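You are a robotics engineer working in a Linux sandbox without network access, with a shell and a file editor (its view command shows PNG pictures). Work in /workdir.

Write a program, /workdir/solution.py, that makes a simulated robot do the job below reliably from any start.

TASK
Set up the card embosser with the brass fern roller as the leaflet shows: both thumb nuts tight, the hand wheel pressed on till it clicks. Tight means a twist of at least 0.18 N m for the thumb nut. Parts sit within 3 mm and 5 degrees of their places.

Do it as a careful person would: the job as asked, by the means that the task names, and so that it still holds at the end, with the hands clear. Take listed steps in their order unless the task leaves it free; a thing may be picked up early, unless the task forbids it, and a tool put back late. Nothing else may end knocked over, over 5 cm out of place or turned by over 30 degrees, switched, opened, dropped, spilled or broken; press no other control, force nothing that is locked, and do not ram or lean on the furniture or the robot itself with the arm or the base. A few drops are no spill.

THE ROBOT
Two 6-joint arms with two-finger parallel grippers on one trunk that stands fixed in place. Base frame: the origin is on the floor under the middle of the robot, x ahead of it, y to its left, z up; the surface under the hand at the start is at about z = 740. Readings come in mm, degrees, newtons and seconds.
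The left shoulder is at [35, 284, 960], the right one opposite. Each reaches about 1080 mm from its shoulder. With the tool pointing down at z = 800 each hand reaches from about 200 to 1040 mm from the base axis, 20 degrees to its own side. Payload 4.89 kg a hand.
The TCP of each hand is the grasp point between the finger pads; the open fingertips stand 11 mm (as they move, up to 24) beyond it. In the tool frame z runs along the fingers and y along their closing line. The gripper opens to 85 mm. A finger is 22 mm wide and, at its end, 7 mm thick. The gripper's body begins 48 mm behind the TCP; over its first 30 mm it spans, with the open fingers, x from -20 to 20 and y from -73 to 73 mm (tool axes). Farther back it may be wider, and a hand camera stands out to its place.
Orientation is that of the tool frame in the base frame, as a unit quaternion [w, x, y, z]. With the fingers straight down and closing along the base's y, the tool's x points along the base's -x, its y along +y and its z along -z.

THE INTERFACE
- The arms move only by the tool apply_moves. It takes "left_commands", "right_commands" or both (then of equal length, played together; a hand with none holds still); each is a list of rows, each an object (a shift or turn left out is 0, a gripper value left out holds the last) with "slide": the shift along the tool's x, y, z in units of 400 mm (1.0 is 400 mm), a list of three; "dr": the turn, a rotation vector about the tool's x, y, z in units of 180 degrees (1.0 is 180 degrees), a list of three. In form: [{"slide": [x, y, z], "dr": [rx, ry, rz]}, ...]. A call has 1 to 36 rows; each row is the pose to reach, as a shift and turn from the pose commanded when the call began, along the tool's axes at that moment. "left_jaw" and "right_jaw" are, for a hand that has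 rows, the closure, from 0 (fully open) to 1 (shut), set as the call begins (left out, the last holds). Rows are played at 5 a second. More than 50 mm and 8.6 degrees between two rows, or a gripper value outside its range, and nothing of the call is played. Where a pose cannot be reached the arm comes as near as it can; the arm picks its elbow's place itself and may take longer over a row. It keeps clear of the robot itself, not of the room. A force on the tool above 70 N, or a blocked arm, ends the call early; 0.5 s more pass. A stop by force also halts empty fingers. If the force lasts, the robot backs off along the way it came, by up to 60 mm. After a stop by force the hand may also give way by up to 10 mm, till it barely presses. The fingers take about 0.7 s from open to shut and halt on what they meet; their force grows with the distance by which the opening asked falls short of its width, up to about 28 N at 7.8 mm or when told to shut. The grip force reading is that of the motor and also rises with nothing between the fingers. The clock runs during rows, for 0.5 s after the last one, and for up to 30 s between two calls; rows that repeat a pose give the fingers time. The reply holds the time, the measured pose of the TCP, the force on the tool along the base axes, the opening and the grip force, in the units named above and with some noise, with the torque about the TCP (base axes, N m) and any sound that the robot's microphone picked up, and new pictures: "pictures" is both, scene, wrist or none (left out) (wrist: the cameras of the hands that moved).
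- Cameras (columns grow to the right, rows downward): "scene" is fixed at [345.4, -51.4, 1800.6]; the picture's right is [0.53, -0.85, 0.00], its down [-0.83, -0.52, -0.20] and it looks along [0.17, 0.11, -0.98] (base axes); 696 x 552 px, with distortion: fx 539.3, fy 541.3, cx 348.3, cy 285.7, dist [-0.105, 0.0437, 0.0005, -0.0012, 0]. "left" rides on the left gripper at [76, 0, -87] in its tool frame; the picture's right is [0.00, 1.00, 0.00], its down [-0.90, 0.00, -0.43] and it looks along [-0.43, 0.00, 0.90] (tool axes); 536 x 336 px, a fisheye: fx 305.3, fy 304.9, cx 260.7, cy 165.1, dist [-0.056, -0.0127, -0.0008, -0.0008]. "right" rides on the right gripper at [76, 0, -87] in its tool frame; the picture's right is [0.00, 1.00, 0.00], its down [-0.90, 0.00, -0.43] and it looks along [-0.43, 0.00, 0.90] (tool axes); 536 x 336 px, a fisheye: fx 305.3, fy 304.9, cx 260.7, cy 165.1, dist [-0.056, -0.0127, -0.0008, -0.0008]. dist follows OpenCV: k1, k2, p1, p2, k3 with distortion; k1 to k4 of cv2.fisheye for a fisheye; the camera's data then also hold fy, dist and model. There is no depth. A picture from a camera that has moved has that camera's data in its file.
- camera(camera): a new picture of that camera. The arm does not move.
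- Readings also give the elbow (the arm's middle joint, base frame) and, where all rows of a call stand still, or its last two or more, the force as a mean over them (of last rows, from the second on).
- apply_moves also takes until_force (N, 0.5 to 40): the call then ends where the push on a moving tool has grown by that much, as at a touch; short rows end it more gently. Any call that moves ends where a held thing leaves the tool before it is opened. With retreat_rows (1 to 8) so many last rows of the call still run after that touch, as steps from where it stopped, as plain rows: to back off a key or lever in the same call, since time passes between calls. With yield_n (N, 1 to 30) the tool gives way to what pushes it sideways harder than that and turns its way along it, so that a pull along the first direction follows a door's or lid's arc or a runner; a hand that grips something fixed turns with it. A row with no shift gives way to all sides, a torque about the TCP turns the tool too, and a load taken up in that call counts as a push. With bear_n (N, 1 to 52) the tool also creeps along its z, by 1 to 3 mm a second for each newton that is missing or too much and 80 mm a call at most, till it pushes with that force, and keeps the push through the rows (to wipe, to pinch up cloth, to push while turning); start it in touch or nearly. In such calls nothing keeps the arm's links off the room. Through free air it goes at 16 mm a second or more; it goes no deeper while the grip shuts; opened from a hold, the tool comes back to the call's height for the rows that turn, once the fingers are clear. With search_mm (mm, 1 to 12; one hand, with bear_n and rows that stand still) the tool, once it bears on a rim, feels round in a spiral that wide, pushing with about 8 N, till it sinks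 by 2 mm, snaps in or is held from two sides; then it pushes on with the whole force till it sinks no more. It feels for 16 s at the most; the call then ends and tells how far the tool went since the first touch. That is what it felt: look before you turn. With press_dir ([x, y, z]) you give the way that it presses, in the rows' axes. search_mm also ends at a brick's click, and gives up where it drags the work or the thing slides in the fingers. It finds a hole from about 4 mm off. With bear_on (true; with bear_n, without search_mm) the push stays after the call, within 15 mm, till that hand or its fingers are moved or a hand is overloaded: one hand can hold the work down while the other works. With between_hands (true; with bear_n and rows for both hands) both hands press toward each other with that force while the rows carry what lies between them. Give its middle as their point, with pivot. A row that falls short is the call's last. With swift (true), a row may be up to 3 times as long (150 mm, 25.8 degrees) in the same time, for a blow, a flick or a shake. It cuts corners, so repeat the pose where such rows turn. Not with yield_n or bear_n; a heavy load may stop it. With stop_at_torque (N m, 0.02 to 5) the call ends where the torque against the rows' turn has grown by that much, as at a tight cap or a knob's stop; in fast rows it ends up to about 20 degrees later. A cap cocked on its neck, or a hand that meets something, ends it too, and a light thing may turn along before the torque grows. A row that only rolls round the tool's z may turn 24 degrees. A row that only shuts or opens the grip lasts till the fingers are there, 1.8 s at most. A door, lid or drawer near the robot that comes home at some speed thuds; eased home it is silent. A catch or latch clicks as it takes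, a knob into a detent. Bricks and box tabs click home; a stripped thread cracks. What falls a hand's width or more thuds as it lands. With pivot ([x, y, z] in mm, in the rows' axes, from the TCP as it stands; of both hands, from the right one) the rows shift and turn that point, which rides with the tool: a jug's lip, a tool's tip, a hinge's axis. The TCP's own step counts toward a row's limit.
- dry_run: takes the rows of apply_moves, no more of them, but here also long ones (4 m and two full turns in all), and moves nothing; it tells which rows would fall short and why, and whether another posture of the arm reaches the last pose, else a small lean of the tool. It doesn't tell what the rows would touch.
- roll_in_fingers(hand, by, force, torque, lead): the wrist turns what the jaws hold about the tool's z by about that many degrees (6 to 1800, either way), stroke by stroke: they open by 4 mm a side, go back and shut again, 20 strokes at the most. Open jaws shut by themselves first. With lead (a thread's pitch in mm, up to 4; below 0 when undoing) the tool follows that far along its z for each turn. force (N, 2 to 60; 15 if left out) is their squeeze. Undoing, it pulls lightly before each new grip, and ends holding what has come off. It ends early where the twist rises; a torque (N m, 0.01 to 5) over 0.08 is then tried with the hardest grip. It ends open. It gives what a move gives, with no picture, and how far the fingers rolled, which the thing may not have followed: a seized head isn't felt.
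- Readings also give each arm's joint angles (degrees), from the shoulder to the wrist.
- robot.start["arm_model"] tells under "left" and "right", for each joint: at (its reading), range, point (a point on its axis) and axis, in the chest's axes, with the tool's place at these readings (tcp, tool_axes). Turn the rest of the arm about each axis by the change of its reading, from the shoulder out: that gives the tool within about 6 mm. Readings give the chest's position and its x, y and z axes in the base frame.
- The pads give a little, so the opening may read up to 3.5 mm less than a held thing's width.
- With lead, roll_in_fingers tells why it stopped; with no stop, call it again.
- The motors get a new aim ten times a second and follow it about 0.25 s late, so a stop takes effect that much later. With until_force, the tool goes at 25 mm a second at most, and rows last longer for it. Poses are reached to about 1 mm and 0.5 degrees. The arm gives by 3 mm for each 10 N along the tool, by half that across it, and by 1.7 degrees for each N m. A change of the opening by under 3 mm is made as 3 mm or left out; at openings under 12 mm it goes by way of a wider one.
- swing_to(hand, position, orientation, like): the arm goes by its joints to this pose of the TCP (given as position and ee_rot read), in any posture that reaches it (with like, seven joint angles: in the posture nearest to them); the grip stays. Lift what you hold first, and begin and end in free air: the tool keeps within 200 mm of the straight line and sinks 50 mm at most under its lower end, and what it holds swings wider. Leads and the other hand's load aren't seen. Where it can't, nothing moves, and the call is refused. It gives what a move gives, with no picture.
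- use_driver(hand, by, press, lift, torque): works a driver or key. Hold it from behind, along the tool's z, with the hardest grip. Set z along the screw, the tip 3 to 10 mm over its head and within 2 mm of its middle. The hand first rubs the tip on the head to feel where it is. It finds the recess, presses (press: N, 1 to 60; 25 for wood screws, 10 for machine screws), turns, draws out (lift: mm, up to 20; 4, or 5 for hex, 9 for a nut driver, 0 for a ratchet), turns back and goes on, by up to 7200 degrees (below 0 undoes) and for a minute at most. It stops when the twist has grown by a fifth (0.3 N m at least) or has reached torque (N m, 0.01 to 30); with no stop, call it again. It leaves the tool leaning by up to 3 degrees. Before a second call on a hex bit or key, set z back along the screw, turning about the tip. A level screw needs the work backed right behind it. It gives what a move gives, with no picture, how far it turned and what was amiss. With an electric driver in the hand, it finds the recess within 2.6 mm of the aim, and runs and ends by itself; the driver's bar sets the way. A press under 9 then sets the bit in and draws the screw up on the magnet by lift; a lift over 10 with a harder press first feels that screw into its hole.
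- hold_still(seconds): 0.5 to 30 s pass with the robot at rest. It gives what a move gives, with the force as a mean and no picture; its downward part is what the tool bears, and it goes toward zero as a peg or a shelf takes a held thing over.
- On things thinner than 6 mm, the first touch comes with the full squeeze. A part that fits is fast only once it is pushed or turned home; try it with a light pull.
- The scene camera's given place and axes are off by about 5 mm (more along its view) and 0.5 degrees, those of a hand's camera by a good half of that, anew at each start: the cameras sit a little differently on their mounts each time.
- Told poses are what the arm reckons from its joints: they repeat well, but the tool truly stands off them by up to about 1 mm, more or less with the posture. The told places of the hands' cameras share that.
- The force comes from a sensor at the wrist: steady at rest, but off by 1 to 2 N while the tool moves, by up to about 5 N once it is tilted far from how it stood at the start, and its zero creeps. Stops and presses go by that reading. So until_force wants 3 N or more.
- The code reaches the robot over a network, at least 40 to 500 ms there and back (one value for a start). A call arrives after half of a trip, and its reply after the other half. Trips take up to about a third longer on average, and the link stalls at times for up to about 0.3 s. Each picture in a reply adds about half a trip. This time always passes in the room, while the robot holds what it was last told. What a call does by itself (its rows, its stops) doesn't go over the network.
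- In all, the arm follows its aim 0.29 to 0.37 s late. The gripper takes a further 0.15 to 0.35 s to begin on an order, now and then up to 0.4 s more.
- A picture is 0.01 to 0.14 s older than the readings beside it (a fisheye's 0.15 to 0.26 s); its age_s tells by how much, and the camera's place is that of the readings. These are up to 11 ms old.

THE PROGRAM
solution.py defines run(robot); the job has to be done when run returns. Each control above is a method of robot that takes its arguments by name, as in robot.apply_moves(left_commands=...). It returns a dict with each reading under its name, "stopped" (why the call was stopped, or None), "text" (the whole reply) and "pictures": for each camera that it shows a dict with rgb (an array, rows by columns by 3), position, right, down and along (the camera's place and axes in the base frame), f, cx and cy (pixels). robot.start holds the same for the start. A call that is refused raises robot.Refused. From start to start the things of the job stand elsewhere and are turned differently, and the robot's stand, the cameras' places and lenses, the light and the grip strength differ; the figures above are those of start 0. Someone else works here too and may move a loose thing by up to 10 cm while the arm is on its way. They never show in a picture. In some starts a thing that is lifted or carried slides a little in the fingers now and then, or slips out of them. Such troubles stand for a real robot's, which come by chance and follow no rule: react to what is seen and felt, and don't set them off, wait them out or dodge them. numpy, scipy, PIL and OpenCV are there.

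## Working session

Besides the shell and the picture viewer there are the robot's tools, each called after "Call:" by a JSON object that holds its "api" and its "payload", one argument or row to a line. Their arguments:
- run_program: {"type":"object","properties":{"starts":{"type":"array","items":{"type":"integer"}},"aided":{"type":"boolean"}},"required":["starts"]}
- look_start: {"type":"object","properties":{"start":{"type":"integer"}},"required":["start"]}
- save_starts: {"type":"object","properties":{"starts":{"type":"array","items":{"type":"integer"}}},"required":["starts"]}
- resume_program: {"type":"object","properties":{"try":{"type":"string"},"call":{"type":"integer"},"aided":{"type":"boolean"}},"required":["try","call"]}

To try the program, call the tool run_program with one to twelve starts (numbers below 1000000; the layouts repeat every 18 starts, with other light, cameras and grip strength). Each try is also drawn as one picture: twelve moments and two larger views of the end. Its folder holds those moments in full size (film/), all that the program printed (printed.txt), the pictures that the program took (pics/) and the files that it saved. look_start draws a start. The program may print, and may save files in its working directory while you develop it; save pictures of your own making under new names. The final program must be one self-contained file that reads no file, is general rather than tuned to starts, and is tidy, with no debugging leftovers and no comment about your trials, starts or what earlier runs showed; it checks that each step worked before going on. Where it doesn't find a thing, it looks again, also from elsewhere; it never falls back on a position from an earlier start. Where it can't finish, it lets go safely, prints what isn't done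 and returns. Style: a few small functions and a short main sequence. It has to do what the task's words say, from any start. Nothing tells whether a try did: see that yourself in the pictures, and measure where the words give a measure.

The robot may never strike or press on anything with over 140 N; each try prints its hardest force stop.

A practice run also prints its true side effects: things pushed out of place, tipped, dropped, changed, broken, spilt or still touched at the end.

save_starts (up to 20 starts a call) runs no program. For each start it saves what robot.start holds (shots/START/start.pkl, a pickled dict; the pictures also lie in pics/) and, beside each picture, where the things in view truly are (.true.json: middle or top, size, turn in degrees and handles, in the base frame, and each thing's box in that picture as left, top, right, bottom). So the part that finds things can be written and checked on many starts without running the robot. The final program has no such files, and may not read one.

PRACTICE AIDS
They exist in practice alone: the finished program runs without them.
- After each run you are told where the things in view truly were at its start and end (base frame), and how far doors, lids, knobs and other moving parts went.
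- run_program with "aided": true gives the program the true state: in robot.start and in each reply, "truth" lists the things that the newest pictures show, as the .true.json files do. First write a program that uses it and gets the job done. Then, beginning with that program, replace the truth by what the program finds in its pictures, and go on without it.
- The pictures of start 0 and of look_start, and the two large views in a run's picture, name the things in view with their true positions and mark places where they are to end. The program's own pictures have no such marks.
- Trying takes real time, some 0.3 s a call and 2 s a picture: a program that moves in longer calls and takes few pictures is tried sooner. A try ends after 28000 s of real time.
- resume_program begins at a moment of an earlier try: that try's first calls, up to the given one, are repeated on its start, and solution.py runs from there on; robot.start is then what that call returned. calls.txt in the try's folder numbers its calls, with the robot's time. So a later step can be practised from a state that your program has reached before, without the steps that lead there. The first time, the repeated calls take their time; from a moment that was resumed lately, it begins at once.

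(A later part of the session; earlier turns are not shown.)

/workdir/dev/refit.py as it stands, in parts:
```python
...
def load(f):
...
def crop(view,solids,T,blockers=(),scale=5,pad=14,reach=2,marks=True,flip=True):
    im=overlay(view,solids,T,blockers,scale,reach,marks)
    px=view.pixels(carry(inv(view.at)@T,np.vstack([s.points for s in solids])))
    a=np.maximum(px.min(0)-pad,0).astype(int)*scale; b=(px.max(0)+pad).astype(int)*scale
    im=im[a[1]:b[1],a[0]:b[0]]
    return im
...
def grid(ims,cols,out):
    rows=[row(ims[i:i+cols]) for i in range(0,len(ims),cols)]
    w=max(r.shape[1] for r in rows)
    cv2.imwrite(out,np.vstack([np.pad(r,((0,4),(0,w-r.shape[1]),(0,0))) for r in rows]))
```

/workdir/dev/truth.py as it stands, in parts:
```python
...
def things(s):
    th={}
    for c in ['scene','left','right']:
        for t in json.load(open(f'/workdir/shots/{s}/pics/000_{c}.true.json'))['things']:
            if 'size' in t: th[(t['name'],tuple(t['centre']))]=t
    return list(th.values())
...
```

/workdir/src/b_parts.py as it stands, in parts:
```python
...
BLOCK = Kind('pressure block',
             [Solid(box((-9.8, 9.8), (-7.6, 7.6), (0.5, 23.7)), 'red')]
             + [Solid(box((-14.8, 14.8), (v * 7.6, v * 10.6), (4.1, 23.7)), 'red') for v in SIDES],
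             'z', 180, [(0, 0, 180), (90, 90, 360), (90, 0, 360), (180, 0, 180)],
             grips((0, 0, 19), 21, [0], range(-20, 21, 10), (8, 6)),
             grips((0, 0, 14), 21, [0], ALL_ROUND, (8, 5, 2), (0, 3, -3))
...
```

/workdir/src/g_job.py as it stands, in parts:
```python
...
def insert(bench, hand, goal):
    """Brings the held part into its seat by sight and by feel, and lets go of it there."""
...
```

```bash
cd /workdir; ls runs/016_start36 | head -150 | tr '\n' ' '; echo; grep -v 'twist\|stroke\|gripped\|stopped' runs/016_start36/printed.txt | cut -c1-260 | head -230
```

```text
calls.txt film film.png k001_calibrate.pkl k002_calibrate.pkl k003_inspect.pkl k004_take.pkl k005_hold.pkl k006_line_up.pkl k007_hold.pkl k008_line_up.pkl k009_inspect.pkl k010_inspect.pkl k011_take.pkl k012_hold.pkl k013_line_up.pkl k014_inspect.pkl k015_inspect.pkl k016_take.pkl k017_inspect.pkl k018_take.pkl k019_inspect.pkl k020_take.pkl k021_inspect.pkl k022_take.pkl k023_inspect.pkl k024_take.pkl k025_inspect.pkl k026_take.pkl k027_inspect.pkl k028_take.pkl k029_hold.pkl k030_inspect.pkl k031_take.pkl k032_hold.pkl k033_inspect.pkl k034_take.pkl k035_hold.pkl k036_line_up.pkl k037_inspect.pkl k038_inspect.pkl k039_take.pkl k040_hold.pkl k041_inspect.pkl k042_take.pkl k043_hold.pkl k044_inspect.pkl k045_take.pkl k046_hold.pkl k047_line_up.pkl k048_inspect.pkl k049_inspect.pkl k050_take.pkl k051_hold.pkl k052_line_up.pkl k053_inspect.pkl k054_inspect.pkl k055_take.pkl k056_hold.pkl k057_line_up.pkl k058_inspect.pkl k059_inspect.pkl k060_inspect.pkl k061_inspect.pkl k062_take.pkl k063_hold.pkl k064_line_up.pkl k065_inspect.pkl k066_inspect.pkl k067_inspect.pkl k068_inspect.pkl k069_take.pkl k070_hold.pkl k071_line_up.pkl k072_inspect.pkl k073_inspect.pkl pics printed.txt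 solution.py 
    5 frame 0.67 <688.0 71.5 743.9 | 0.0 0.0 0.3>
    8 leaflet 1.00 <779.4 71.8 743.9 | 0.0 0.0 -0.1> (0.59, 0.79, 1.00, 1.00)
   [k001_calibrate]    28 calibrated right 5 0.66 <684.9 74.8 741.6 | 0.0 0.0 0.1> <-0.2 -2.0 1.7 | 0.2 0.5 -0.1>
   [k002_calibrate]    53 calibrated left 5 0.79 <686.4 75.5 740.8 | 0.0 0.0 0.0> <2.4 0.8 -3.4 | -0.1 0.4 -0.0>
   58 survey ((bridge plate, 0.99, <569.8 70.2 740.0 | 0.0 0.0 9.4>), (rubber roller, 0.91, <575.0 320.6 772.0 | 0.0 0.0 31.0>), (pressure block, 0.72, <828.6 -260.0 763.7 | 175.0 -42.0 -0.0>), (thumb nut, 0.72, <564.0 -160.0 740.5 | 0.0 0.0 -9.9>), (fern roll
   66 survey ((bridge plate, 0.99, <569.8 70.2 740.0 | 0.0 0.0 9.4>), (thumb nut, 0.94, <666.8 -180.4 740.5 | 0.0 0.0 -12.9>), (rubber roller, 0.91, <575.0 320.6 772.0 | 0.0 0.0 31.0>), (thumb nut, 0.86, <561.6 -160.9 740.5 | 0.0 0.0 12.3>), (hand wheel, 0.73,
   79 recognise rubber roller <575.0 320.6 772.0 | 0.0 0.0 31.0> ((0.69, <575.3 320.7 772.1 | 0.0 0.0 30.7>))
   [k003_inspect]
   79 in seat? 269.54 30.68 <-111.0 245.3 -12.7 | 0.0 0.0 30.7>
   [k004_take]    84 take left rubber roller 0.80 <-0.1 0.1 0.0 | 0.0 0.0 0.1> tool <575.1 320.7 786.4 | 88.8 156.6 0.0> 0.00
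   [k005_hold]   100   hold 0.68 <1.6 1.0 -1.3 | 0.0 0.0 0.0> 0.65 <1.4 0.9 -0.6 | 0.0 -0.8 -0.0>
   [k006_line_up]   100   frame here 0.87 <0.2 0.3 0.0 | 0.0 0.0 0.0>
  106   lined up <0.7 -0.1 84.7 | 0.2 -0.0 -0.5> [-0.30 -0.10 -2.50]
  108   in <-0.3 -0.2 70.1 | 0.4 -0.0 -0.1> [-0.10 0.20 -3.10]
  109   in <-0.3 -0.1 66.1 | 0.1 0.2 -0.0> [0.00 0.30 -3.10]
  113   in <-0.1 -0.2 22.6 | 0.1 0.2 0.1> [-0.40 0.30 -3.10]
   [k007_hold]   117   hold 0.63 <-0.6 0.1 0.1 | 0.0 0.0 0.0> 0.63 <-0.7 0.0 0.5 | -0.0 -0.4 0.0>
   [k008_line_up]   117   frame here 0.85 <0.2 0.2 0.0 | 0.0 0.0 0.0>
  122   lined up <0.4 -0.3 84.1 | 0.1 0.2 -0.1> [0.20 0.00 -2.60]
  128   in <-0.2 0.2 0.8 | -0.3 -0.2 -0.1> [-0.60 -0.10 -1.80]
  141 recognise rubber roller <686.4 76.0 785.6 | -0.3 -0.2 0.0> ((0.62, <687.0 76.1 784.0 | -0.9 1.5 -0.1>))
   [k009_inspect]
  141 in seat? 1.17 0.91 <0.6 0.6 -0.8 | -0.9 1.5 -0.1>
  150 recognise fern roller <636.8 358.1 772.0 | 0.0 0.0 30.9> ((0.52, <636.8 357.6 772.0 | 0.0 0.0 30.9>))
   [k010_inspect]
  150 in seat? 290.61 30.85 <-49.5 282.2 -48.8 | 0.0 0.0 30.8>
   [k011_take]   153 take left fern roller 0.47 <-0.1 -0.1 0.0 | 0.0 0.0 0.2> tool <636.7 357.6 786.4 | 88.5 156.8 0.0> 0.00
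   [k012_hold]   169   hold 0.46 <1.1 1.0 -1.4 | 0.0 0.0 0.0> 0.49 <0.7 0.9 -0.6 | 0.0 -0.8 0.0>
   [k013_line_up]   169   frame here 0.90 <0.3 0.4 0.0 | 0.0 0.0 0.0>
  175   lined up <0.5 0.4 48.5 | -0.5 -0.2 0.1> [-0.30 -0.30 -4.00]
  179   in <-0.2 -0.5 0.5 | -0.0 0.2 0.1> [0.00 0.10 -2.00]
  192 recognise fern roller <686.5 75.3 821.4 | -0.0 0.2 0.2> ((0.43, <686.9 74.7 819.9 | -0.1 0.2 -0.0>))
   [k014_inspect]
  192 in seat? 1.29 0.12 <0.4 -0.8 -0.9 | -0.1 0.2 -0.1>
  209 recognise pressure block <828.6 -260.0 763.7 | 175.0 -42.0 -0.0> ((0.75, <823.1 -255.8 769.3 | 175.5 -36.4 -0.4>))
   [k015_inspect]
  209 in seat? 414.38 179.17 <136.5 -386.4 -61.5 | 175.5 -36.4 -0.4>
   [k016_take]   213 take right pressure block 0.49 <8.6 -0.1 0.0 | -0.0 0.0 0.0> tool <804.5 -247.9 767.0 | 27.2 132.9 -12.3> 44.93
Trying again: the pressure block is no longer where it was.
  222 recognise pressure block <823.1 -255.8 769.3 | 175.5 -36.4 -0.4> ((0.70, <823.2 -255.8 769.3 | 175.9 -35.9 0.7>))
   [k017_inspect]
  222 in seat? 414.37 179.36 <136.5 -386.4 -61.5 | 175.9 -36.0 0.7>
   [k018_take]   227 take right pressure block 0.45 <8.4 -0.3 -0.0 | -0.0 -0.0 -0.0> tool <806.6 -249.0 769.0 | 26.8 132.3 -11.8> 45.51
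Trying again: the pressure block is no longer where it was.
  236 recognise pressure block <823.2 -255.8 769.3 | 175.9 -35.9 0.7> ((0.69, <822.9 -255.8 769.5 | 175.8 -36.4 0.4>))
   [k019_inspect]
  236 in seat? 414.31 179.50 <136.2 -386.4 -61.3 | 175.8 -36.5 0.4>
   [k020_take]   241 take right pressure block 0.41 <7.8 -0.0 -0.0 | 0.0 0.0 0.0> tool <806.9 -249.0 769.2 | 27.3 132.4 -11.9> 45.35
Trying again: the pressure block is no longer where it was.
  250 recognise pressure block <822.9 -255.8 769.5 | 175.8 -36.4 0.4> ((0.64, <822.8 -256.1 769.0 | -174.4 35.4 2.0>))
   [k021_inspect]
  250 in seat? 414.57 177.56 <136.1 -386.7 -61.9 | -174.3 35.5 2.0>
   [k022_take]   257 take right pressure block 0.53 <7.7 0.1 0.2 | -0.0 -0.0 0.1> tool <806.9 -249.2 769.0 | 28.2 134.0 -8.8> 43.37
Trying again: the pressure block is no longer where it was.
  265 recognise pressure block <822.8 -256.1 769.0 | -174.4 35.4 2.0> ((0.66, <823.0 -256.4 769.1 | -174.1 34.7 2.0>))
   [k023_inspect]
  265 in seat? 414.91 177.17 <136.4 -387.0 -61.8 | -174.1 34.7 2.0>
   [k024_take]   272 take right pressure block 0.57 <7.3 0.1 0.2 | -0.0 -0.0 0.2> tool <807.5 -249.8 769.2 | 28.1 134.1 -8.2> 43.27
Trying again: the pressure block is no longer where it was.
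  281 recognise pressure block <823.0 -256.4 769.1 | -174.1 34.7 2.0> ((0.74, <823.1 -255.9 769.6 | 175.3 -36.2 -0.5>))
   [k025_inspect]
  281 in seat? 414.41 178.93 <136.4 -386.5 -61.2 | 175.3 -36.3 -0.5>
   [k026_take]   287 take right pressure block 0.46 <9.2 -0.1 0.1 | 0.0 -0.0 -0.1> tool <803.8 -247.8 767.3 | 26.8 133.1 -12.5> 44.88
Trying again: the pressure block is no longer where it was.
  295 recognise pressure block <823.1 -255.9 769.6 | 175.3 -36.2 -0.5> ((0.69, <822.8 -255.5 769.7 | 174.9 -36.0 1.3>))
   [k027_inspect]
  295 in seat? 413.96 178.33 <136.1 -386.1 -61.1 | 174.9 -36.1 1.3>
   [k028_take]   301 take right pressure block 0.58 <0.0 -0.3 0.0 | 0.0 0.0 0.0> tool <812.0 -251.3 767.2 | 26.6 131.9 -13.0> 46.10
   [k029_hold]   316   hold 0.29 <4.9 0.1 1.8 | 0.0 0.0 0.0> 0.28 <6.2 -0.0 3.9 | 0.0 15.1 0.0>
  319   set down <2.7 0.3 0.6 | -0.0 -0.1 0.4> [0.40 1.80 0.40]
  336 recognise pressure block <626.9 -104.0 757.5 | -69.5 -69.1 -69.0> ((0.66, <627.3 -79.2 755.0 | 67.6 -70.3 67.6>))
   [k030_inspect]
  336 in seat? 230.67 90.00 <-59.2 -209.6 -75.8 | 67.6 -70.3 67.6>
   [k031_take]   342 take right pressure block 0.67 <0.0 0.0 -2.7 | 0.1 0.0 0.0> tool <626.4 -102.2 766.7 | -98.7 102.5 40.9> 45.00
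   [k032_hold]   362   hold 0.84 <2.1 -0.1 -2.8 | 0.0 0.0 0.0> 0.68 <2.8 -0.1 -3.6 | -0.0 1.4 0.0>
  365   set down <0.4 0.1 3.4 | 0.0 -0.0 -0.2> [0.50 2.10 -0.50]
  381 recognise pressure block <626.4 -104.9 742.9 | -0.0 -0.1 -120.2> ((0.86, <628.0 -103.0 741.5 | 0.5 -0.3 -120.3>))
   [k033_inspect]
  381 in seat? 256.77 0.46 <-58.6 -233.5 -89.4 | 0.5 -0.3 -120.3>
   [k034_take]   387 take right pressure block 0.93 <-0.0 0.2 0.0 | 0.0 -0.0 0.0> tool <627.6 -103.0 777.0 | -89.4 155.8 -0.4> 0.46
   [k035_hold]   400   hold 0.86 <-0.4 -0.4 0.3 | 0.0 0.0 0.0> 0.82 <-0.7 -0.4 0.5 | -0.0 2.9 0.0>
   [k036_line_up]   400   frame here 0.79 <0.1 0.1 0.0 | 0.0 0.0 -0.0>
  406   lined up <0.6 -0.2 26.9 | -0.2 0.4 -0.1> [-0.40 0.70 0.00]
  408   in <0.4 -0.2 -0.7 | -0.1 -0.2 0.2> [-0.10 0.40 1.90]
  428 recognise pressure block <685.3 129.7 830.9 | -0.1 -0.2 0.3> ((0.86, <686.9 130.6 830.3 | -0.1 -0.4 0.3>))
   [k037_inspect]
  428 in seat? 0.68 0.40 <0.5 0.1 -0.5 | -0.1 -0.4 0.3>
  440 recognise pressure block <580.7 -271.5 763.7 | 179.1 -17.5 -0.0> ((0.66, <579.9 -270.6 769.6 | 178.4 -18.7 0.1>))
   [k038_inspect]
  440 in seat? 315.97 179.35 <-106.8 -291.0 -61.3 | 178.4 -18.7 0.1>
   [k039_take]   445 take right pressure block 0.51 <4.9 -0.5 0.0 | -0.0 -0.0 -0.1> tool <563.5 -267.6 767.2 | 13.6 134.4 -6.5> 45.13
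   [k040_hold]   463   hold 0.41 <2.0 0.6 4.4 | 0.0 0.0 0.0> 0.41 <1.9 0.2 4.8 | -0.0 1.2 -0.0>
  466   set down <3.4 0.1 0.6 | -0.2 0.1 0.1> [-0.10 1.80 0.20]
  482 recognise pressure block <587.0 -264.1 758.2 | -90.9 -52.1 -90.8> ((0.66, <599.5 -242.6 755.0 | 46.3 -81.1 46.3>))
   [k041_inspect]
  482 in seat? 287.26 90.00 <-87.2 -263.0 -75.9 | 46.2 -81.1 46.2>
   [k042_take]   489 take right pressure block 0.79 <0.0 0.5 -3.5 | 0.0 0.0 0.0> tool <587.8 -261.4 766.7 | -68.6 120.1 28.4> 45.00
   [k043_hold]   507   hold 0.80 <2.8 -0.1 -3.4 | 0.0 0.0 0.0> 0.59 <2.4 -0.1 -2.8 | -0.0 -0.7 -0.0>
  510   set down <-0.2 0.3 3.9 | 0.1 0.3 0.1> [0.40 2.10 -0.50]
  527 recognise pressure block <587.1 -264.6 743.4 | 0.4 0.1 -119.9> ((0.88, <587.1 -265.0 741.8 | -0.0 -0.8 -119.6>))
   [k044_inspect]
  527 in seat? 315.18 0.63 <-99.5 -285.5 -89.0 | -0.0 -0.8 -119.7>
   [k045_take]   532 take right pressure block 0.92 <0.1 0.0 -0.0 | -0.0 -0.0 0.1> tool <587.0 -264.6 777.3 | 90.6 -155.5 1.0> 0.63
   [k046_hold]   546   hold 0.73 <-0.6 -0.6 0.7 | 0.0 0.0 0.0> 0.73 <-0.5 -0.7 0.5 | 0.0 0.6 -0.0>
   [k047_line_up]   546   frame here 0.61 <-0.1 -0.1 0.0 | 0.0 0.0 0.0>
  551   lined up <-0.9 0.1 26.8 | 0.2 -0.3 -0.1> [0.60 1.30 -0.80]
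  554   in <0.1 -0.7 0.5 | -0.3 0.1 -0.1> [-0.10 0.60 -1.00]
  566 recognise pressure block <685.1 18.9 832.1 | -0.3 0.1 -0.0> ((0.76, <685.4 18.9 831.7 | -0.9 -1.4 -0.4>))
   [k048_inspect]
  566 in seat? 2.10 1.62 <-1.1 -1.6 0.9 | -0.9 -1.3 -0.4>
  576 recognise bridge plate <569.8 70.2 740.0 | 0.0 0.0 9.4> ((0.81, <568.0 69.8 740.1 | 0.0 0.0 9.3>))
   [k049_inspect]
  576 in seat? 165.32 0.00 <-118.4 -5.7 -115.2 | 0.0 0.0 9.2>
   [k050_take]   585 take left bridge plate 0.97 <-1.2 -0.5 0.0 | 0.0 0.0 -0.1> tool <569.1 70.5 775.9 | 116.7 137.1 0.0> 0.00
   [k051_hold]   599   hold 0.67 <0.2 1.2 -0.5 | 0.0 0.0 0.0> 0.66 <0.3 1.2 -0.5 | -0.0 -0.3 -0.0>
   [k052_line_up]   599   frame here 0.94 <0.1 0.4 0.0 | 0.0 0.0 0.0>
  604   lined up <-0.0 -0.5 16.2 | -0.1 -0.3 -0.0> [-0.30 0.00 -1.90]
  607   in <-0.6 0.8 0.0 | -0.3 0.3 -0.0> [-0.20 -0.30 -1.90]
  621 recognise bridge plate <687.2 75.1 855.4 | 0.5 0.5 -180.0> ((0.74, <687.6 74.8 854.8 | -0.2 -0.3 0.1>))
   [k053_inspect]
  621 in seat? 1.41 0.31 <1.1 -0.7 -0.5 | -0.2 -0.3 0.1>
  636 recognise thumb nut <666.8 -180.4 740.5 | 0.0 0.0 -12.9> ((0.93, <666.6 -180.6 740.7 | 0.0 0.0 -5.8>))
   [k054_inspect]
  636 in seat? 336.74 0.00 <-40.0 -311.1 -122.6 | 0.0 0.0 -5.8>
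   [k055_take]   646 take left thumb nut 0.88 <1.3 1.4 -0.0 | 0.0 0.0 0.0> tool <668.4 -180.1 768.0 | 55.2 171.3 0.0> 0.00
   [k056_hold]   675   hold 0.95 <0.1 -1.0 0.7 | 0.0 0.0 0.0> 0.95 <-0.6 -1.0 1.4 | 0.0 -2.6 0.0>
   [k057_line_up]   675   frame here 0.76 <-0.1 -0.1 0.0 | 0.0 0.0 -0.0>
  677   lined up <-0.1 0.3 8.0 | 0.1 -0.1 -0.0> [-0.20 -0.10 -1.00]
  679   in <0.5 0.1 4.6 | 0.2 -0.1 -0.0> [0.00 0.10 0.10]
  689   pulled 2.80 [-6.50 2.30 -3.30] <1.1 1.4 3.8 | 0.2 -0.2 91.6>
Trying again: the thumb nut slipped out of the fingers.
  704 recognise thumb nut <706.0 130.4 878.1 | 0.0 -0.2 -148.3> ((0.82, <706.3 130.6 867.4 | -0.7 0.2 5.5>))
   [k058_inspect]
  704 in seat? 0.10 0.71 <-0.0 0.0 4.1 | -0.7 0.2 5.5>
Trying again: the thumb nut does not get tight.
 1287 recognise thumb nut <706.3 130.6 867.4 | -0.7 0.2 5.5> ((0.81, <706.6 130.3 862.9 | -1.1 -0.5 10.2>))
   [k059_inspect]
 1287 in seat? 0.53 1.22 <0.2 -0.3 -0.4 | -1.1 -0.5 10.2>
 1857 recognise thumb nut <706.6 130.3 862.9 | -1.1 -0.5 10.2> ((0.82, <706.7 130.6 863.1 | -1.0 -0.9 7.4>))
   [k060_inspect]
 1857 in seat? 0.39 1.30 <0.3 0.1 -0.2 | -1.0 -0.9 7.3>
 1870 recognise thumb nut <561.6 -160.9 740.5 | 0.0 0.0 12.3> ((0.93, <561.8 -161.0 740.8 | 0.0 0.0 9.9>))
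   [k061_inspect]
 1870 in seat? 242.74 0.00 <-104.8 -181.4 -122.6 | 0.0 0.0 9.8>
   [k062_take]  1875 take right thumb nut 0.90 <0.1 -0.1 -0.0 | 0.0 0.0 0.0> tool <562.0 -161.1 768.0 | 15.5 -179.3 0.0> 0.00
   [k063_hold]  1893   hold 0.84 <-0.8 0.6 0.4 | 0.0 0.0 0.0> 0.84 <-1.4 0.6 1.1 | 0.0 -2.0 -0.0>
   [k064_line_up]  1893   frame here 0.83 <-0.3 -0.1 0.0 | 0.0 0.0 0.0>
 1898   lined up <0.4 -0.1 8.5 | 0.2 0.1 0.1> [0.20 0.20 -0.60]
 1900   in <1.2 0.1 3.6 | 0.2 0.1 -0.2> [-0.40 -0.50 0.30]
 1910   pulled 4.00 [0.10 0.70 -5.70] <-0.4 0.9 2.8 | 0.1 0.4 85.3>
 1929 recognise thumb nut <665.1 18.7 866.9 | 0.5 -0.2 -109.4> ((0.85, <667.0 20.7 867.1 | 0.0 -1.4 0.5>))
   [k065_inspect]
 1929 in seat? 0.59 1.37 <0.5 0.2 3.8 | 0.0 -1.4 0.5>
Trying again: the thumb nut does not get tight.
 2537 recognise thumb nut <667.0 20.7 867.1 | 0.0 -1.4 0.5> ((0.85, <666.8 20.6 862.7 | 0.0 -0.9 2.7>))
   [k066_inspect]
 2537 in seat? 0.74 0.95 <0.4 0.1 -0.6 | 0.0 -0.9 2.6>
 3066 recognise thumb nut <666.8 20.6 862.7 | 0.0 -0.9 2.7> ((0.85, <666.7 20.7 863.1 | 0.6 -1.0 -7.4>))
   [k067_inspect]
 3066 in seat? 0.38 1.20 <0.2 0.2 -0.2 | 0.6 -1.0 -7.5>
 3080 recognise hand wheel <841.2 -181.9 765.7 | 0.0 0.0 38.5> ((0.50, <834.2 -183.2 772.1 | 0.0 0.0 38.4>))
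   [k068_inspect]
 3080 in seat? 228.37 38.33 <147.6 -181.8 -12.7 | 0.0 0.0 38.3>
   [k069_take]  3084 take right hand wheel 0.72 <-0.3 2.7 0.1 | -0.0 -0.0 -0.0> tool <835.1 -188.0 783.1 | -146.2 68.0 19.4> 22.27
   [k070_hold]  3100   hold 0.70 <0.5 0.4 -1.8 | 0.0 0.0 0.0> 0.69 <0.5 0.4 -1.7 | -0.0 -0.3 -0.0>
   [k071_line_up]  3100   frame here 0.65 <-0.5 0.2 0.0 | 0.0 0.0 0.0>
 3105   lined up <0.2 -19.5 0.0 | -0.3 -0.4 0.0> [0.30 0.30 -1.10]
 3108   in <0.0 -0.6 -0.2 | 0.0 0.1 0.0> [0.30 -2.20 -0.70]
 3119 recognise hand wheel <684.7 -2.6 785.4 | 0.0 0.1 0.2> ((0.73, <684.8 -2.9 785.2 | -0.0 -0.5 0.2>))
   [k072_inspect]
 3119 in seat? 1.69 0.21 <-1.6 -1.4 0.4 | -0.0 -0.5 0.2>
 3130   press 10 <-1.3 0.2 0.0 | 0.1 0.4 0.3> [0.50 -8.80 -1.20] 
 3133   press 14 <-1.5 0.1 0.1 | -0.0 0.5 0.2> [-1.70 -14.10 -0.50] 
 3136   press 18 <-2.2 -0.1 0.3 | -0.0 0.7 0.3> [-2.20 -17.20 -0.10] 
 3139   press 22 <-2.9 0.3 0.7 | -0.2 0.9 0.3> [-4.00 -21.90 -0.40] snap
 3150 recognise hand wheel <684.8 -2.9 785.2 | -0.0 -0.5 0.2> ((0.71, <685.2 -1.4 785.1 | -0.9 -0.6 0.2>))
   [k073_inspect]
 3150 in seat? 1.35 0.92 <-1.3 0.1 0.2 | -0.9 -0.6 0.1>
Done.
```

```bash
cd /workdir; ls dev; cat dev/truth.py; cat dev/t_plan.py; ls shots shots/0 shots/0/pics
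```

```text
base.py
cal0.py
cam.py
eng.py
exp1.py
fitframe.py
fitparts.py
frames.json
lay.py
mont.py
ortho.py
refit.py
solution_old.py
t_mask.py
t_plan.py
t_spot.py
truth.py
import json,pickle,numpy as np
FR=json.load(open('/workdir/dev/frames.json'))
def things(s):
    th={}
    for c in ['scene','left','right']:
        for t in json.load(open(f'/workdir/shots/{s}/pics/000_{c}.true.json'))['things']:
            if 'size' in t: th[(t['name'],tuple(t['centre']))]=t
    return list(th.values())
if __name__=='__main__':
  for s in range(18):
    f=FR[str(s)]; th=things(s)
    print(s,np.round(f[:2]),'; '.join(f"{t['name'].split()[0][:4]}{t['name'].split()[-1][:1]} {t['centre'][0]-f[0]:.0f},{t['centre'][1]-f[1]:.0f} {t.get('yaw',999):.0f}" for t in th), {t['foot_top_z'][0] for t in th if 'block' in t['name']})
import sys,time,pickle
sys.path.insert(0,'/workdir'); sys.path.insert(0,'/workdir/dev')
import solution as S
from solution import *
from truth import things,FR
K={k.name:k for k,_ in STEPS}
class R:
    Refused=KeyError
    def __init__(s,st): s.start=st
def play(self,poses,width=None,**o):
    prev=self.at
    for T in poses:
        d=inv(prev)@T; assert norm(d[:3,3])<50 and norm(turn_of(d))<8.6,(d,); prev=T
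        if self.load:
            p=carry(inv(self.frame),(T@self.hold)[:3,3]); stats['minx']=min(stats['minx'],p[0]); stats['maxz']=max(stats['maxz'],p[2]); stats['rows']+=1
    self.at=poses[-1]
    if width is not None: self.width=width
Hand.play=play; Hand.look=lambda s:None
stats={}
def setup(s):
    b=Bench(R(pickle.load(open(f'/workdir/shots/{s}/start.pkl','rb'))))
    b.frame=pose((*FR[str(s)][:2],741))
    for h in b.hands: h.frame=b.frame
    leaf=b.frame@pose((86,0,0))
    for t in things(s):
        n=t['name']; c=t['centre']; y=t.get('yaw',0)
        if n=='embosser leaflet': leaf=pose((c[0]-102,c[1],740),(0,0,y+90))
        if n not in K: continue
        k=K[n]
        if k in(RUBBER,FERN):
            T=pose(c,(0,0,y))
            if k is RUBBER: T=T@pose((0,8.5,0))
        elif k is WHEEL: T=pose(c,(0,0,y+180))
        elif k is NUT: T=pose((*c[:2],740))
        else: T=pose((*c[:2],740),(0,0,y+90))
        b.loose.append(Part(k,T,0.8))
        b.fixed+=placed({FERN:CRADLE,WHEEL:CHOCK}.get(k,[]),T)
    b.tall=placed(FRAME,b.frame)+placed(LEAFLET,leaf)
    b.fixed+=placed(FRAME,b.frame)+[WALL.at(b.frame)]+placed(LEAFLET_BULK,leaf)
    return b
def step(b,part,seat):
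    kind=part.kind; out=[]
    for _ in range(6):
        t=time.time()
        n=len(close_views(b,part))
        f=plan_fitting(b,part,seat,b.obstacles(part)); p=f or plan_moving(b,part,seat)
        h,g=p.hand,p.grip
        room=grip_room(h,p.start,g,b.obstacles(part))
        b.travel(h,backed(p.start@g.tool,STAND_OFF),g.opening)
        h.at=raised(p.start@g.tool,LIFT); h.load=part; h.hold=inv(g.tool); h.width=g.width
        stats.update(minx=0,maxz=0,rows=0)
        b.travel(h,(way_in(kind,p.goal,kind.entry+LINE_UP) if f else raised(p.goal,25))@g.tool)
        out.append(f"{'fit' if f else 'MOVE'} {h.name[0]} v{n} c{p.cost:.0f}/{g.cost:.0f} room{room:.0f} lean{lean_of(p.start@g.tool):.0f}>{lean_of(p.goal@g.tool):.0f} rows{stats['rows']} x{stats['minx']:.0f} z{stats['maxz']:.0f} {time.time()-t:.1f}s"+('' if f else S._fmt(inv(b.frame)@p.goal)))
        h.load=None; part.at=p.goal; h.at=backed(p.goal@g.tool,STAND_OFF); h.width=g.width+7
        if f: break
    assert len(close_views(b,part))==2
    if kind in(NUT,WHEEL):
        h,g,at=fastening(b,part,seat,NUT.fitting if kind is NUT else PRESSING)
        b.travel(h,way_in(kind,at,30)@g.tool,31 if kind is NUT else 0)
        out.append(f'fasten {h.name[0]} roll{h.roll(at@g.tool):.0f} lean{lean_of(at@g.tool):.0f} st{h.stretch(at@g.tool):.0f}')
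    b.loose.remove(part); b.fitted.append(part)
    return out
if __name__=='__main__':
  for s in map(int,sys.argv[1:]):
    b=setup(s); print('start',s)
    for kind,seat in STEPS:
        part=min((p for p in b.loose if p.kind is kind),key=lambda p:apart(p.at,b.frame@seat))
        try: print('  ',kind.name[:6],' | '.join(step(b,part,seat)))
        except Trouble as e:
            print('  ',kind.name,'TROUBLE',e)
            for h in b.hands: h.load=None; h.at=h.home
            part.at=b.frame@seat; b.loose.remove(part); b.fitted.append(part)
shots:
0
1
10
11
12
13
14
15
16
17
2
3
4
5
6
7
8
9

shots/0:
pics
start.pkl

shots/0/pics:
000_left.json
000_left.png
000_left.true.json
000_right.json
000_right.png
000_right.true.json
000_scene.json
000_scene.png
000_scene.true.json
```

```bash
cd /workdir; python3 dev/truth.py; python3 -c "
import sys; sys.path.insert(0,'dev')
from truth import *
for t in things(0): print(t)
"; cat > dev/v1.py <<'E'
from refit import *
R='/workdir/runs/016_start36/'
ims=[]
for k in ['k015','k033','k038','k044','k030','k041']:
    d=load(R+k+'_inspect.pkl')
    T=d['seen'][0]
    for v in d['views']:
        ims.append(crop(v,BLOCK.solids,T,scale=7,pad=12,marks=False))
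grid(ims,4,'/workdir/pics/v1.png')
E
cd dev; python3 v1.py
```

```text
0 [685.  78.] rubbr -107,235 31; fernr -50,279 31; presb -105,-349 -101; presb 138,-334 67; bridp -117,-8 99; thumn -18,-259 134; thumn -123,-239 81; handw 148,-260 -142; rollc -49,279 -59; ribbr 12,316 31; embol 188,9 -90 {740.0}
1 [735.  74.] rubbr -142,290 5; fernr -71,304 5; presb -137,-2 -75; presb 33,-178 53; bridp -61,-227 82; thumn -125,-96 121; thumn -131,-398 -116; handw 111,-345 141; chocb 110,-344 -129; rollc -70,304 -85 {740.0}
2 [782.  73.] rubbr -95,294 6; fernr -24,310 6; presb -98,-63 -73; presb -85,-253 -99; bridp -36,-440 -169; thumn 53,-336 -141; thumn 34,-115 -48; handw 182,-322 -169 {740.0}
3 [833. 157.] rubbr -143,312 2; fernr -72,323 2; presb 197,-286 71; presb 20,-322 0; bridp -95,-192 27; thumn 221,-371 -124; thumn -119,-22 -175; handw 86,-399 -152; rollc -71,323 -88; ribbr -0,326 2 {740.0}
4 [782. -27.] rubbr -104,289 -23; fernr -34,270 -23; presb -69,-274 -124; presb -94,-80 60; bridp 76,-332 64; thumn -155,-52 111; thumn 233,-256 -95; handw 181,-323 -175; rollc -34,269 -113; ribbr 32,242 -23; chocb 180,-323 -84 {740.0}
5 [833. -76.] rubbr -98,259 30; fernr -40,302 30; presb -130,-347 111; presb -49,-196 140; bridp 42,-283 -83; thumn 67,17 -7; thumn -133,-97 -54; handw 219,-265 176; rollc -39,303 -60 {740.0}
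6 [839. 125.] rubbr -73,307 5; fernr -2,322 5; presb -40,-394 29; presb 213,-251 -174; bridp -105,-191 -129; thumn -64,88 82; thumn 27,-333 -52; handw 61,-241 167 {740.0}
7 [683. -28.] rubbr -137,351 -7; fernr -64,350 -7; presb -66,-382 -92; presb 26,-151 44; bridp 210,-377 -174; thumn 98,-342 -39; thumn -22,-249 -147; handw 256,-203 178 {740.0}
8 [783. -23.] rubbr -50,356 -2; fernr 22,363 -2; presb -101,-94 -172; presb -19,-305 9; bridp -12,-195 -98; thumn 172,-401 -139; thumn 88,-345 -11; handw 246,-262 -168 {740.0}
9 [685. -79.] rubbr -139,286 -14; fernr -67,277 -14; presb -43,-363 -116; presb -104,61 178; bridp -20,-267 -153; thumn 151,-252 -29; thumn -128,-12 104; handw 228,-291 -156; ribbr 2,259 -14; rollc -67,276 -104; embol 167,88 -92 {740.0}
10 [686. 122.] rubbr 18,302 -1; fernr 90,310 -1; presb -114,201 75; presb -151,-402 120; bridp -8,-272 -128; thumn 148,-349 59; thumn -102,14 -106; handw 158,-253 -176 {740.0}
11 [833. -23.] rubbr -127,313 4; fernr -56,326 4; presb -37,143 165; presb 21,-376 78; bridp -142,-276 70; thumn -36,-149 2; thumn -27,-307 -115; handw 84,-271 -151; rollc -55,326 -86; ribbr 16,331 4; giftt -128,593 -90 {740.0}
12 [682.  25.] rubbr 19,324 8; fernr 89,342 8; presb -104,-73 129; presb 46,-222 -151; bridp 8,-363 93; thumn -124,35 134; thumn -29,-236 137; handw 178,-263 170 {740.0}
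13 [734.  21.] rubbr -109,204 27; fernr -49,245 27; presb 94,-216 -158; presb -3,-333 11; bridp -54,-227 -107; thumn 244,-281 -16; thumn -94,-79 -131; handw 172,-236 152; ribbr 15,278 27; rollc -48,245 -63; embol 188,39 -90 {740.0}
14 [734. -27.] rubbr -52,350 2; fernr 20,362 2; presb 155,-390 -40; presb -93,113 53; bridp -24,-341 -11; thumn 16,-130 27; thumn -122,22 157; handw 137,-276 176; rollc 21,362 -88 {740.0}
15 [835.  73.] rubbr -140,265 10; fernr -70,286 10; presb -76,119 -84; presb 173,-360 -30; bridp -50,-153 -58; thumn -100,-324 29; thumn 56,-281 -23; handw 192,-294 164; rollc -70,287 -80; ribbr -0,299 10 {740.0}
16 [828.  27.] rubbr -51,351 -5; fernr 22,353 -5; presb -89,-286 -80; presb -11,-195 112; bridp 75,-337 92; thumn -45,-399 60; thumn -117,-67 -44; handw 196,-312 -148 {740.0}
17 [683.  74.] rubbr 11,361 -1; fernr 83,369 -1; presb -153,15 -39; presb -24,119 -148; bridp -90,-253 75; thumn 31,-353 -111; thumn 93,-338 80; handw 88,-283 -180 {740.0}
{'name': 'rubber roller', 'centre': [578.0, 313.0, 772.0], 'size': [36.0, 36.0, 143.0], 'yaw': 31.0, 'tilt': 90, 'foot_top_z': [753.0, 791.0], 'box': [489, 109, 533, 154]}
{'name': 'fern roller', 'centre': [635.0, 357.0, 772.0], 'size': [36.0, 36.0, 126.0], 'yaw': 31.0, 'tilt': 90, 'foot_top_z': [753.0, 791.0], 'box': [497, 141, 533, 177]}
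{'name': 'pressure block', 'centre': [580.0, -271.0, 752.0], 'size': [21.0, 30.0, 24.0], 'yaw': -101.0, 'tilt': 0, 'foot_top_z': [740.0, 764.0], 'box': [214, 107, 232, 131]}
{'name': 'pressure block', 'centre': [823.0, -256.0, 752.0], 'size': [21.0, 30.0, 24.0], 'yaw': 67.0, 'tilt': 0, 'foot_top_z': [740.0, 764.0], 'box': [230, 233, 246, 253]}
{'name': 'bridge plate', 'centre': [568.0, 70.0, 755.0], 'size': [132.0, 58.0, 30.0], 'yaw': 99.0, 'tilt': 0, 'foot_top_z': [740.0, 770.0], 'box': [388, 91, 456, 140]}
{'name': 'thumb nut', 'centre': [667.0, -181.0, 747.0], 'size': [26.0, 26.0, 15.0], 'yaw': 134.0, 'tilt': 0, 'foot_top_z': [740.0, 755.0], 'box': [273, 161, 288, 178]}
{'name': 'thumb nut', 'centre': [562.0, -161.0, 747.0], 'size': [26.0, 26.0, 15.0], 'yaw': 81.0, 'tilt': 0, 'foot_top_z': [740.0, 755.0], 'box': [286, 97, 304, 116]}
{'name': 'hand wheel', 'centre': [833.0, -182.0, 772.0], 'size': [52.0, 52.0, 22.0], 'yaw': -142.0, 'tilt': 90, 'foot_top_z': [744.0, 800.0], 'box': [265, 239, 290, 267]}
{'name': 'roller cradle', 'centre': [636.0, 357.0, 757.0], 'size': [128.0, 204.0, 34.0], 'yaw': -59.0, 'tilt': 0, 'foot_top_z': [740.0, 774.0], 'box': [484, 97, 529, 205]}
{'name': 'ribbed roller', 'centre': [697.0, 394.0, 772.0], 'size': [36.0, 36.0, 126.0], 'yaw': 31.0, 'tilt': 90, 'foot_top_z': [753.0, 791.0], 'box': [498, 168, 533, 201]}
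{'name': 'embosser leaflet', 'centre': [873.0, 87.0, 873.0], 'size': [420.0, 193.0, 265.0], 'yaw': -90.0, 'tilt': 0, 'foot_top_z': [740.0, 1005.0], 'box': [294, 205, 506, 383]}
```

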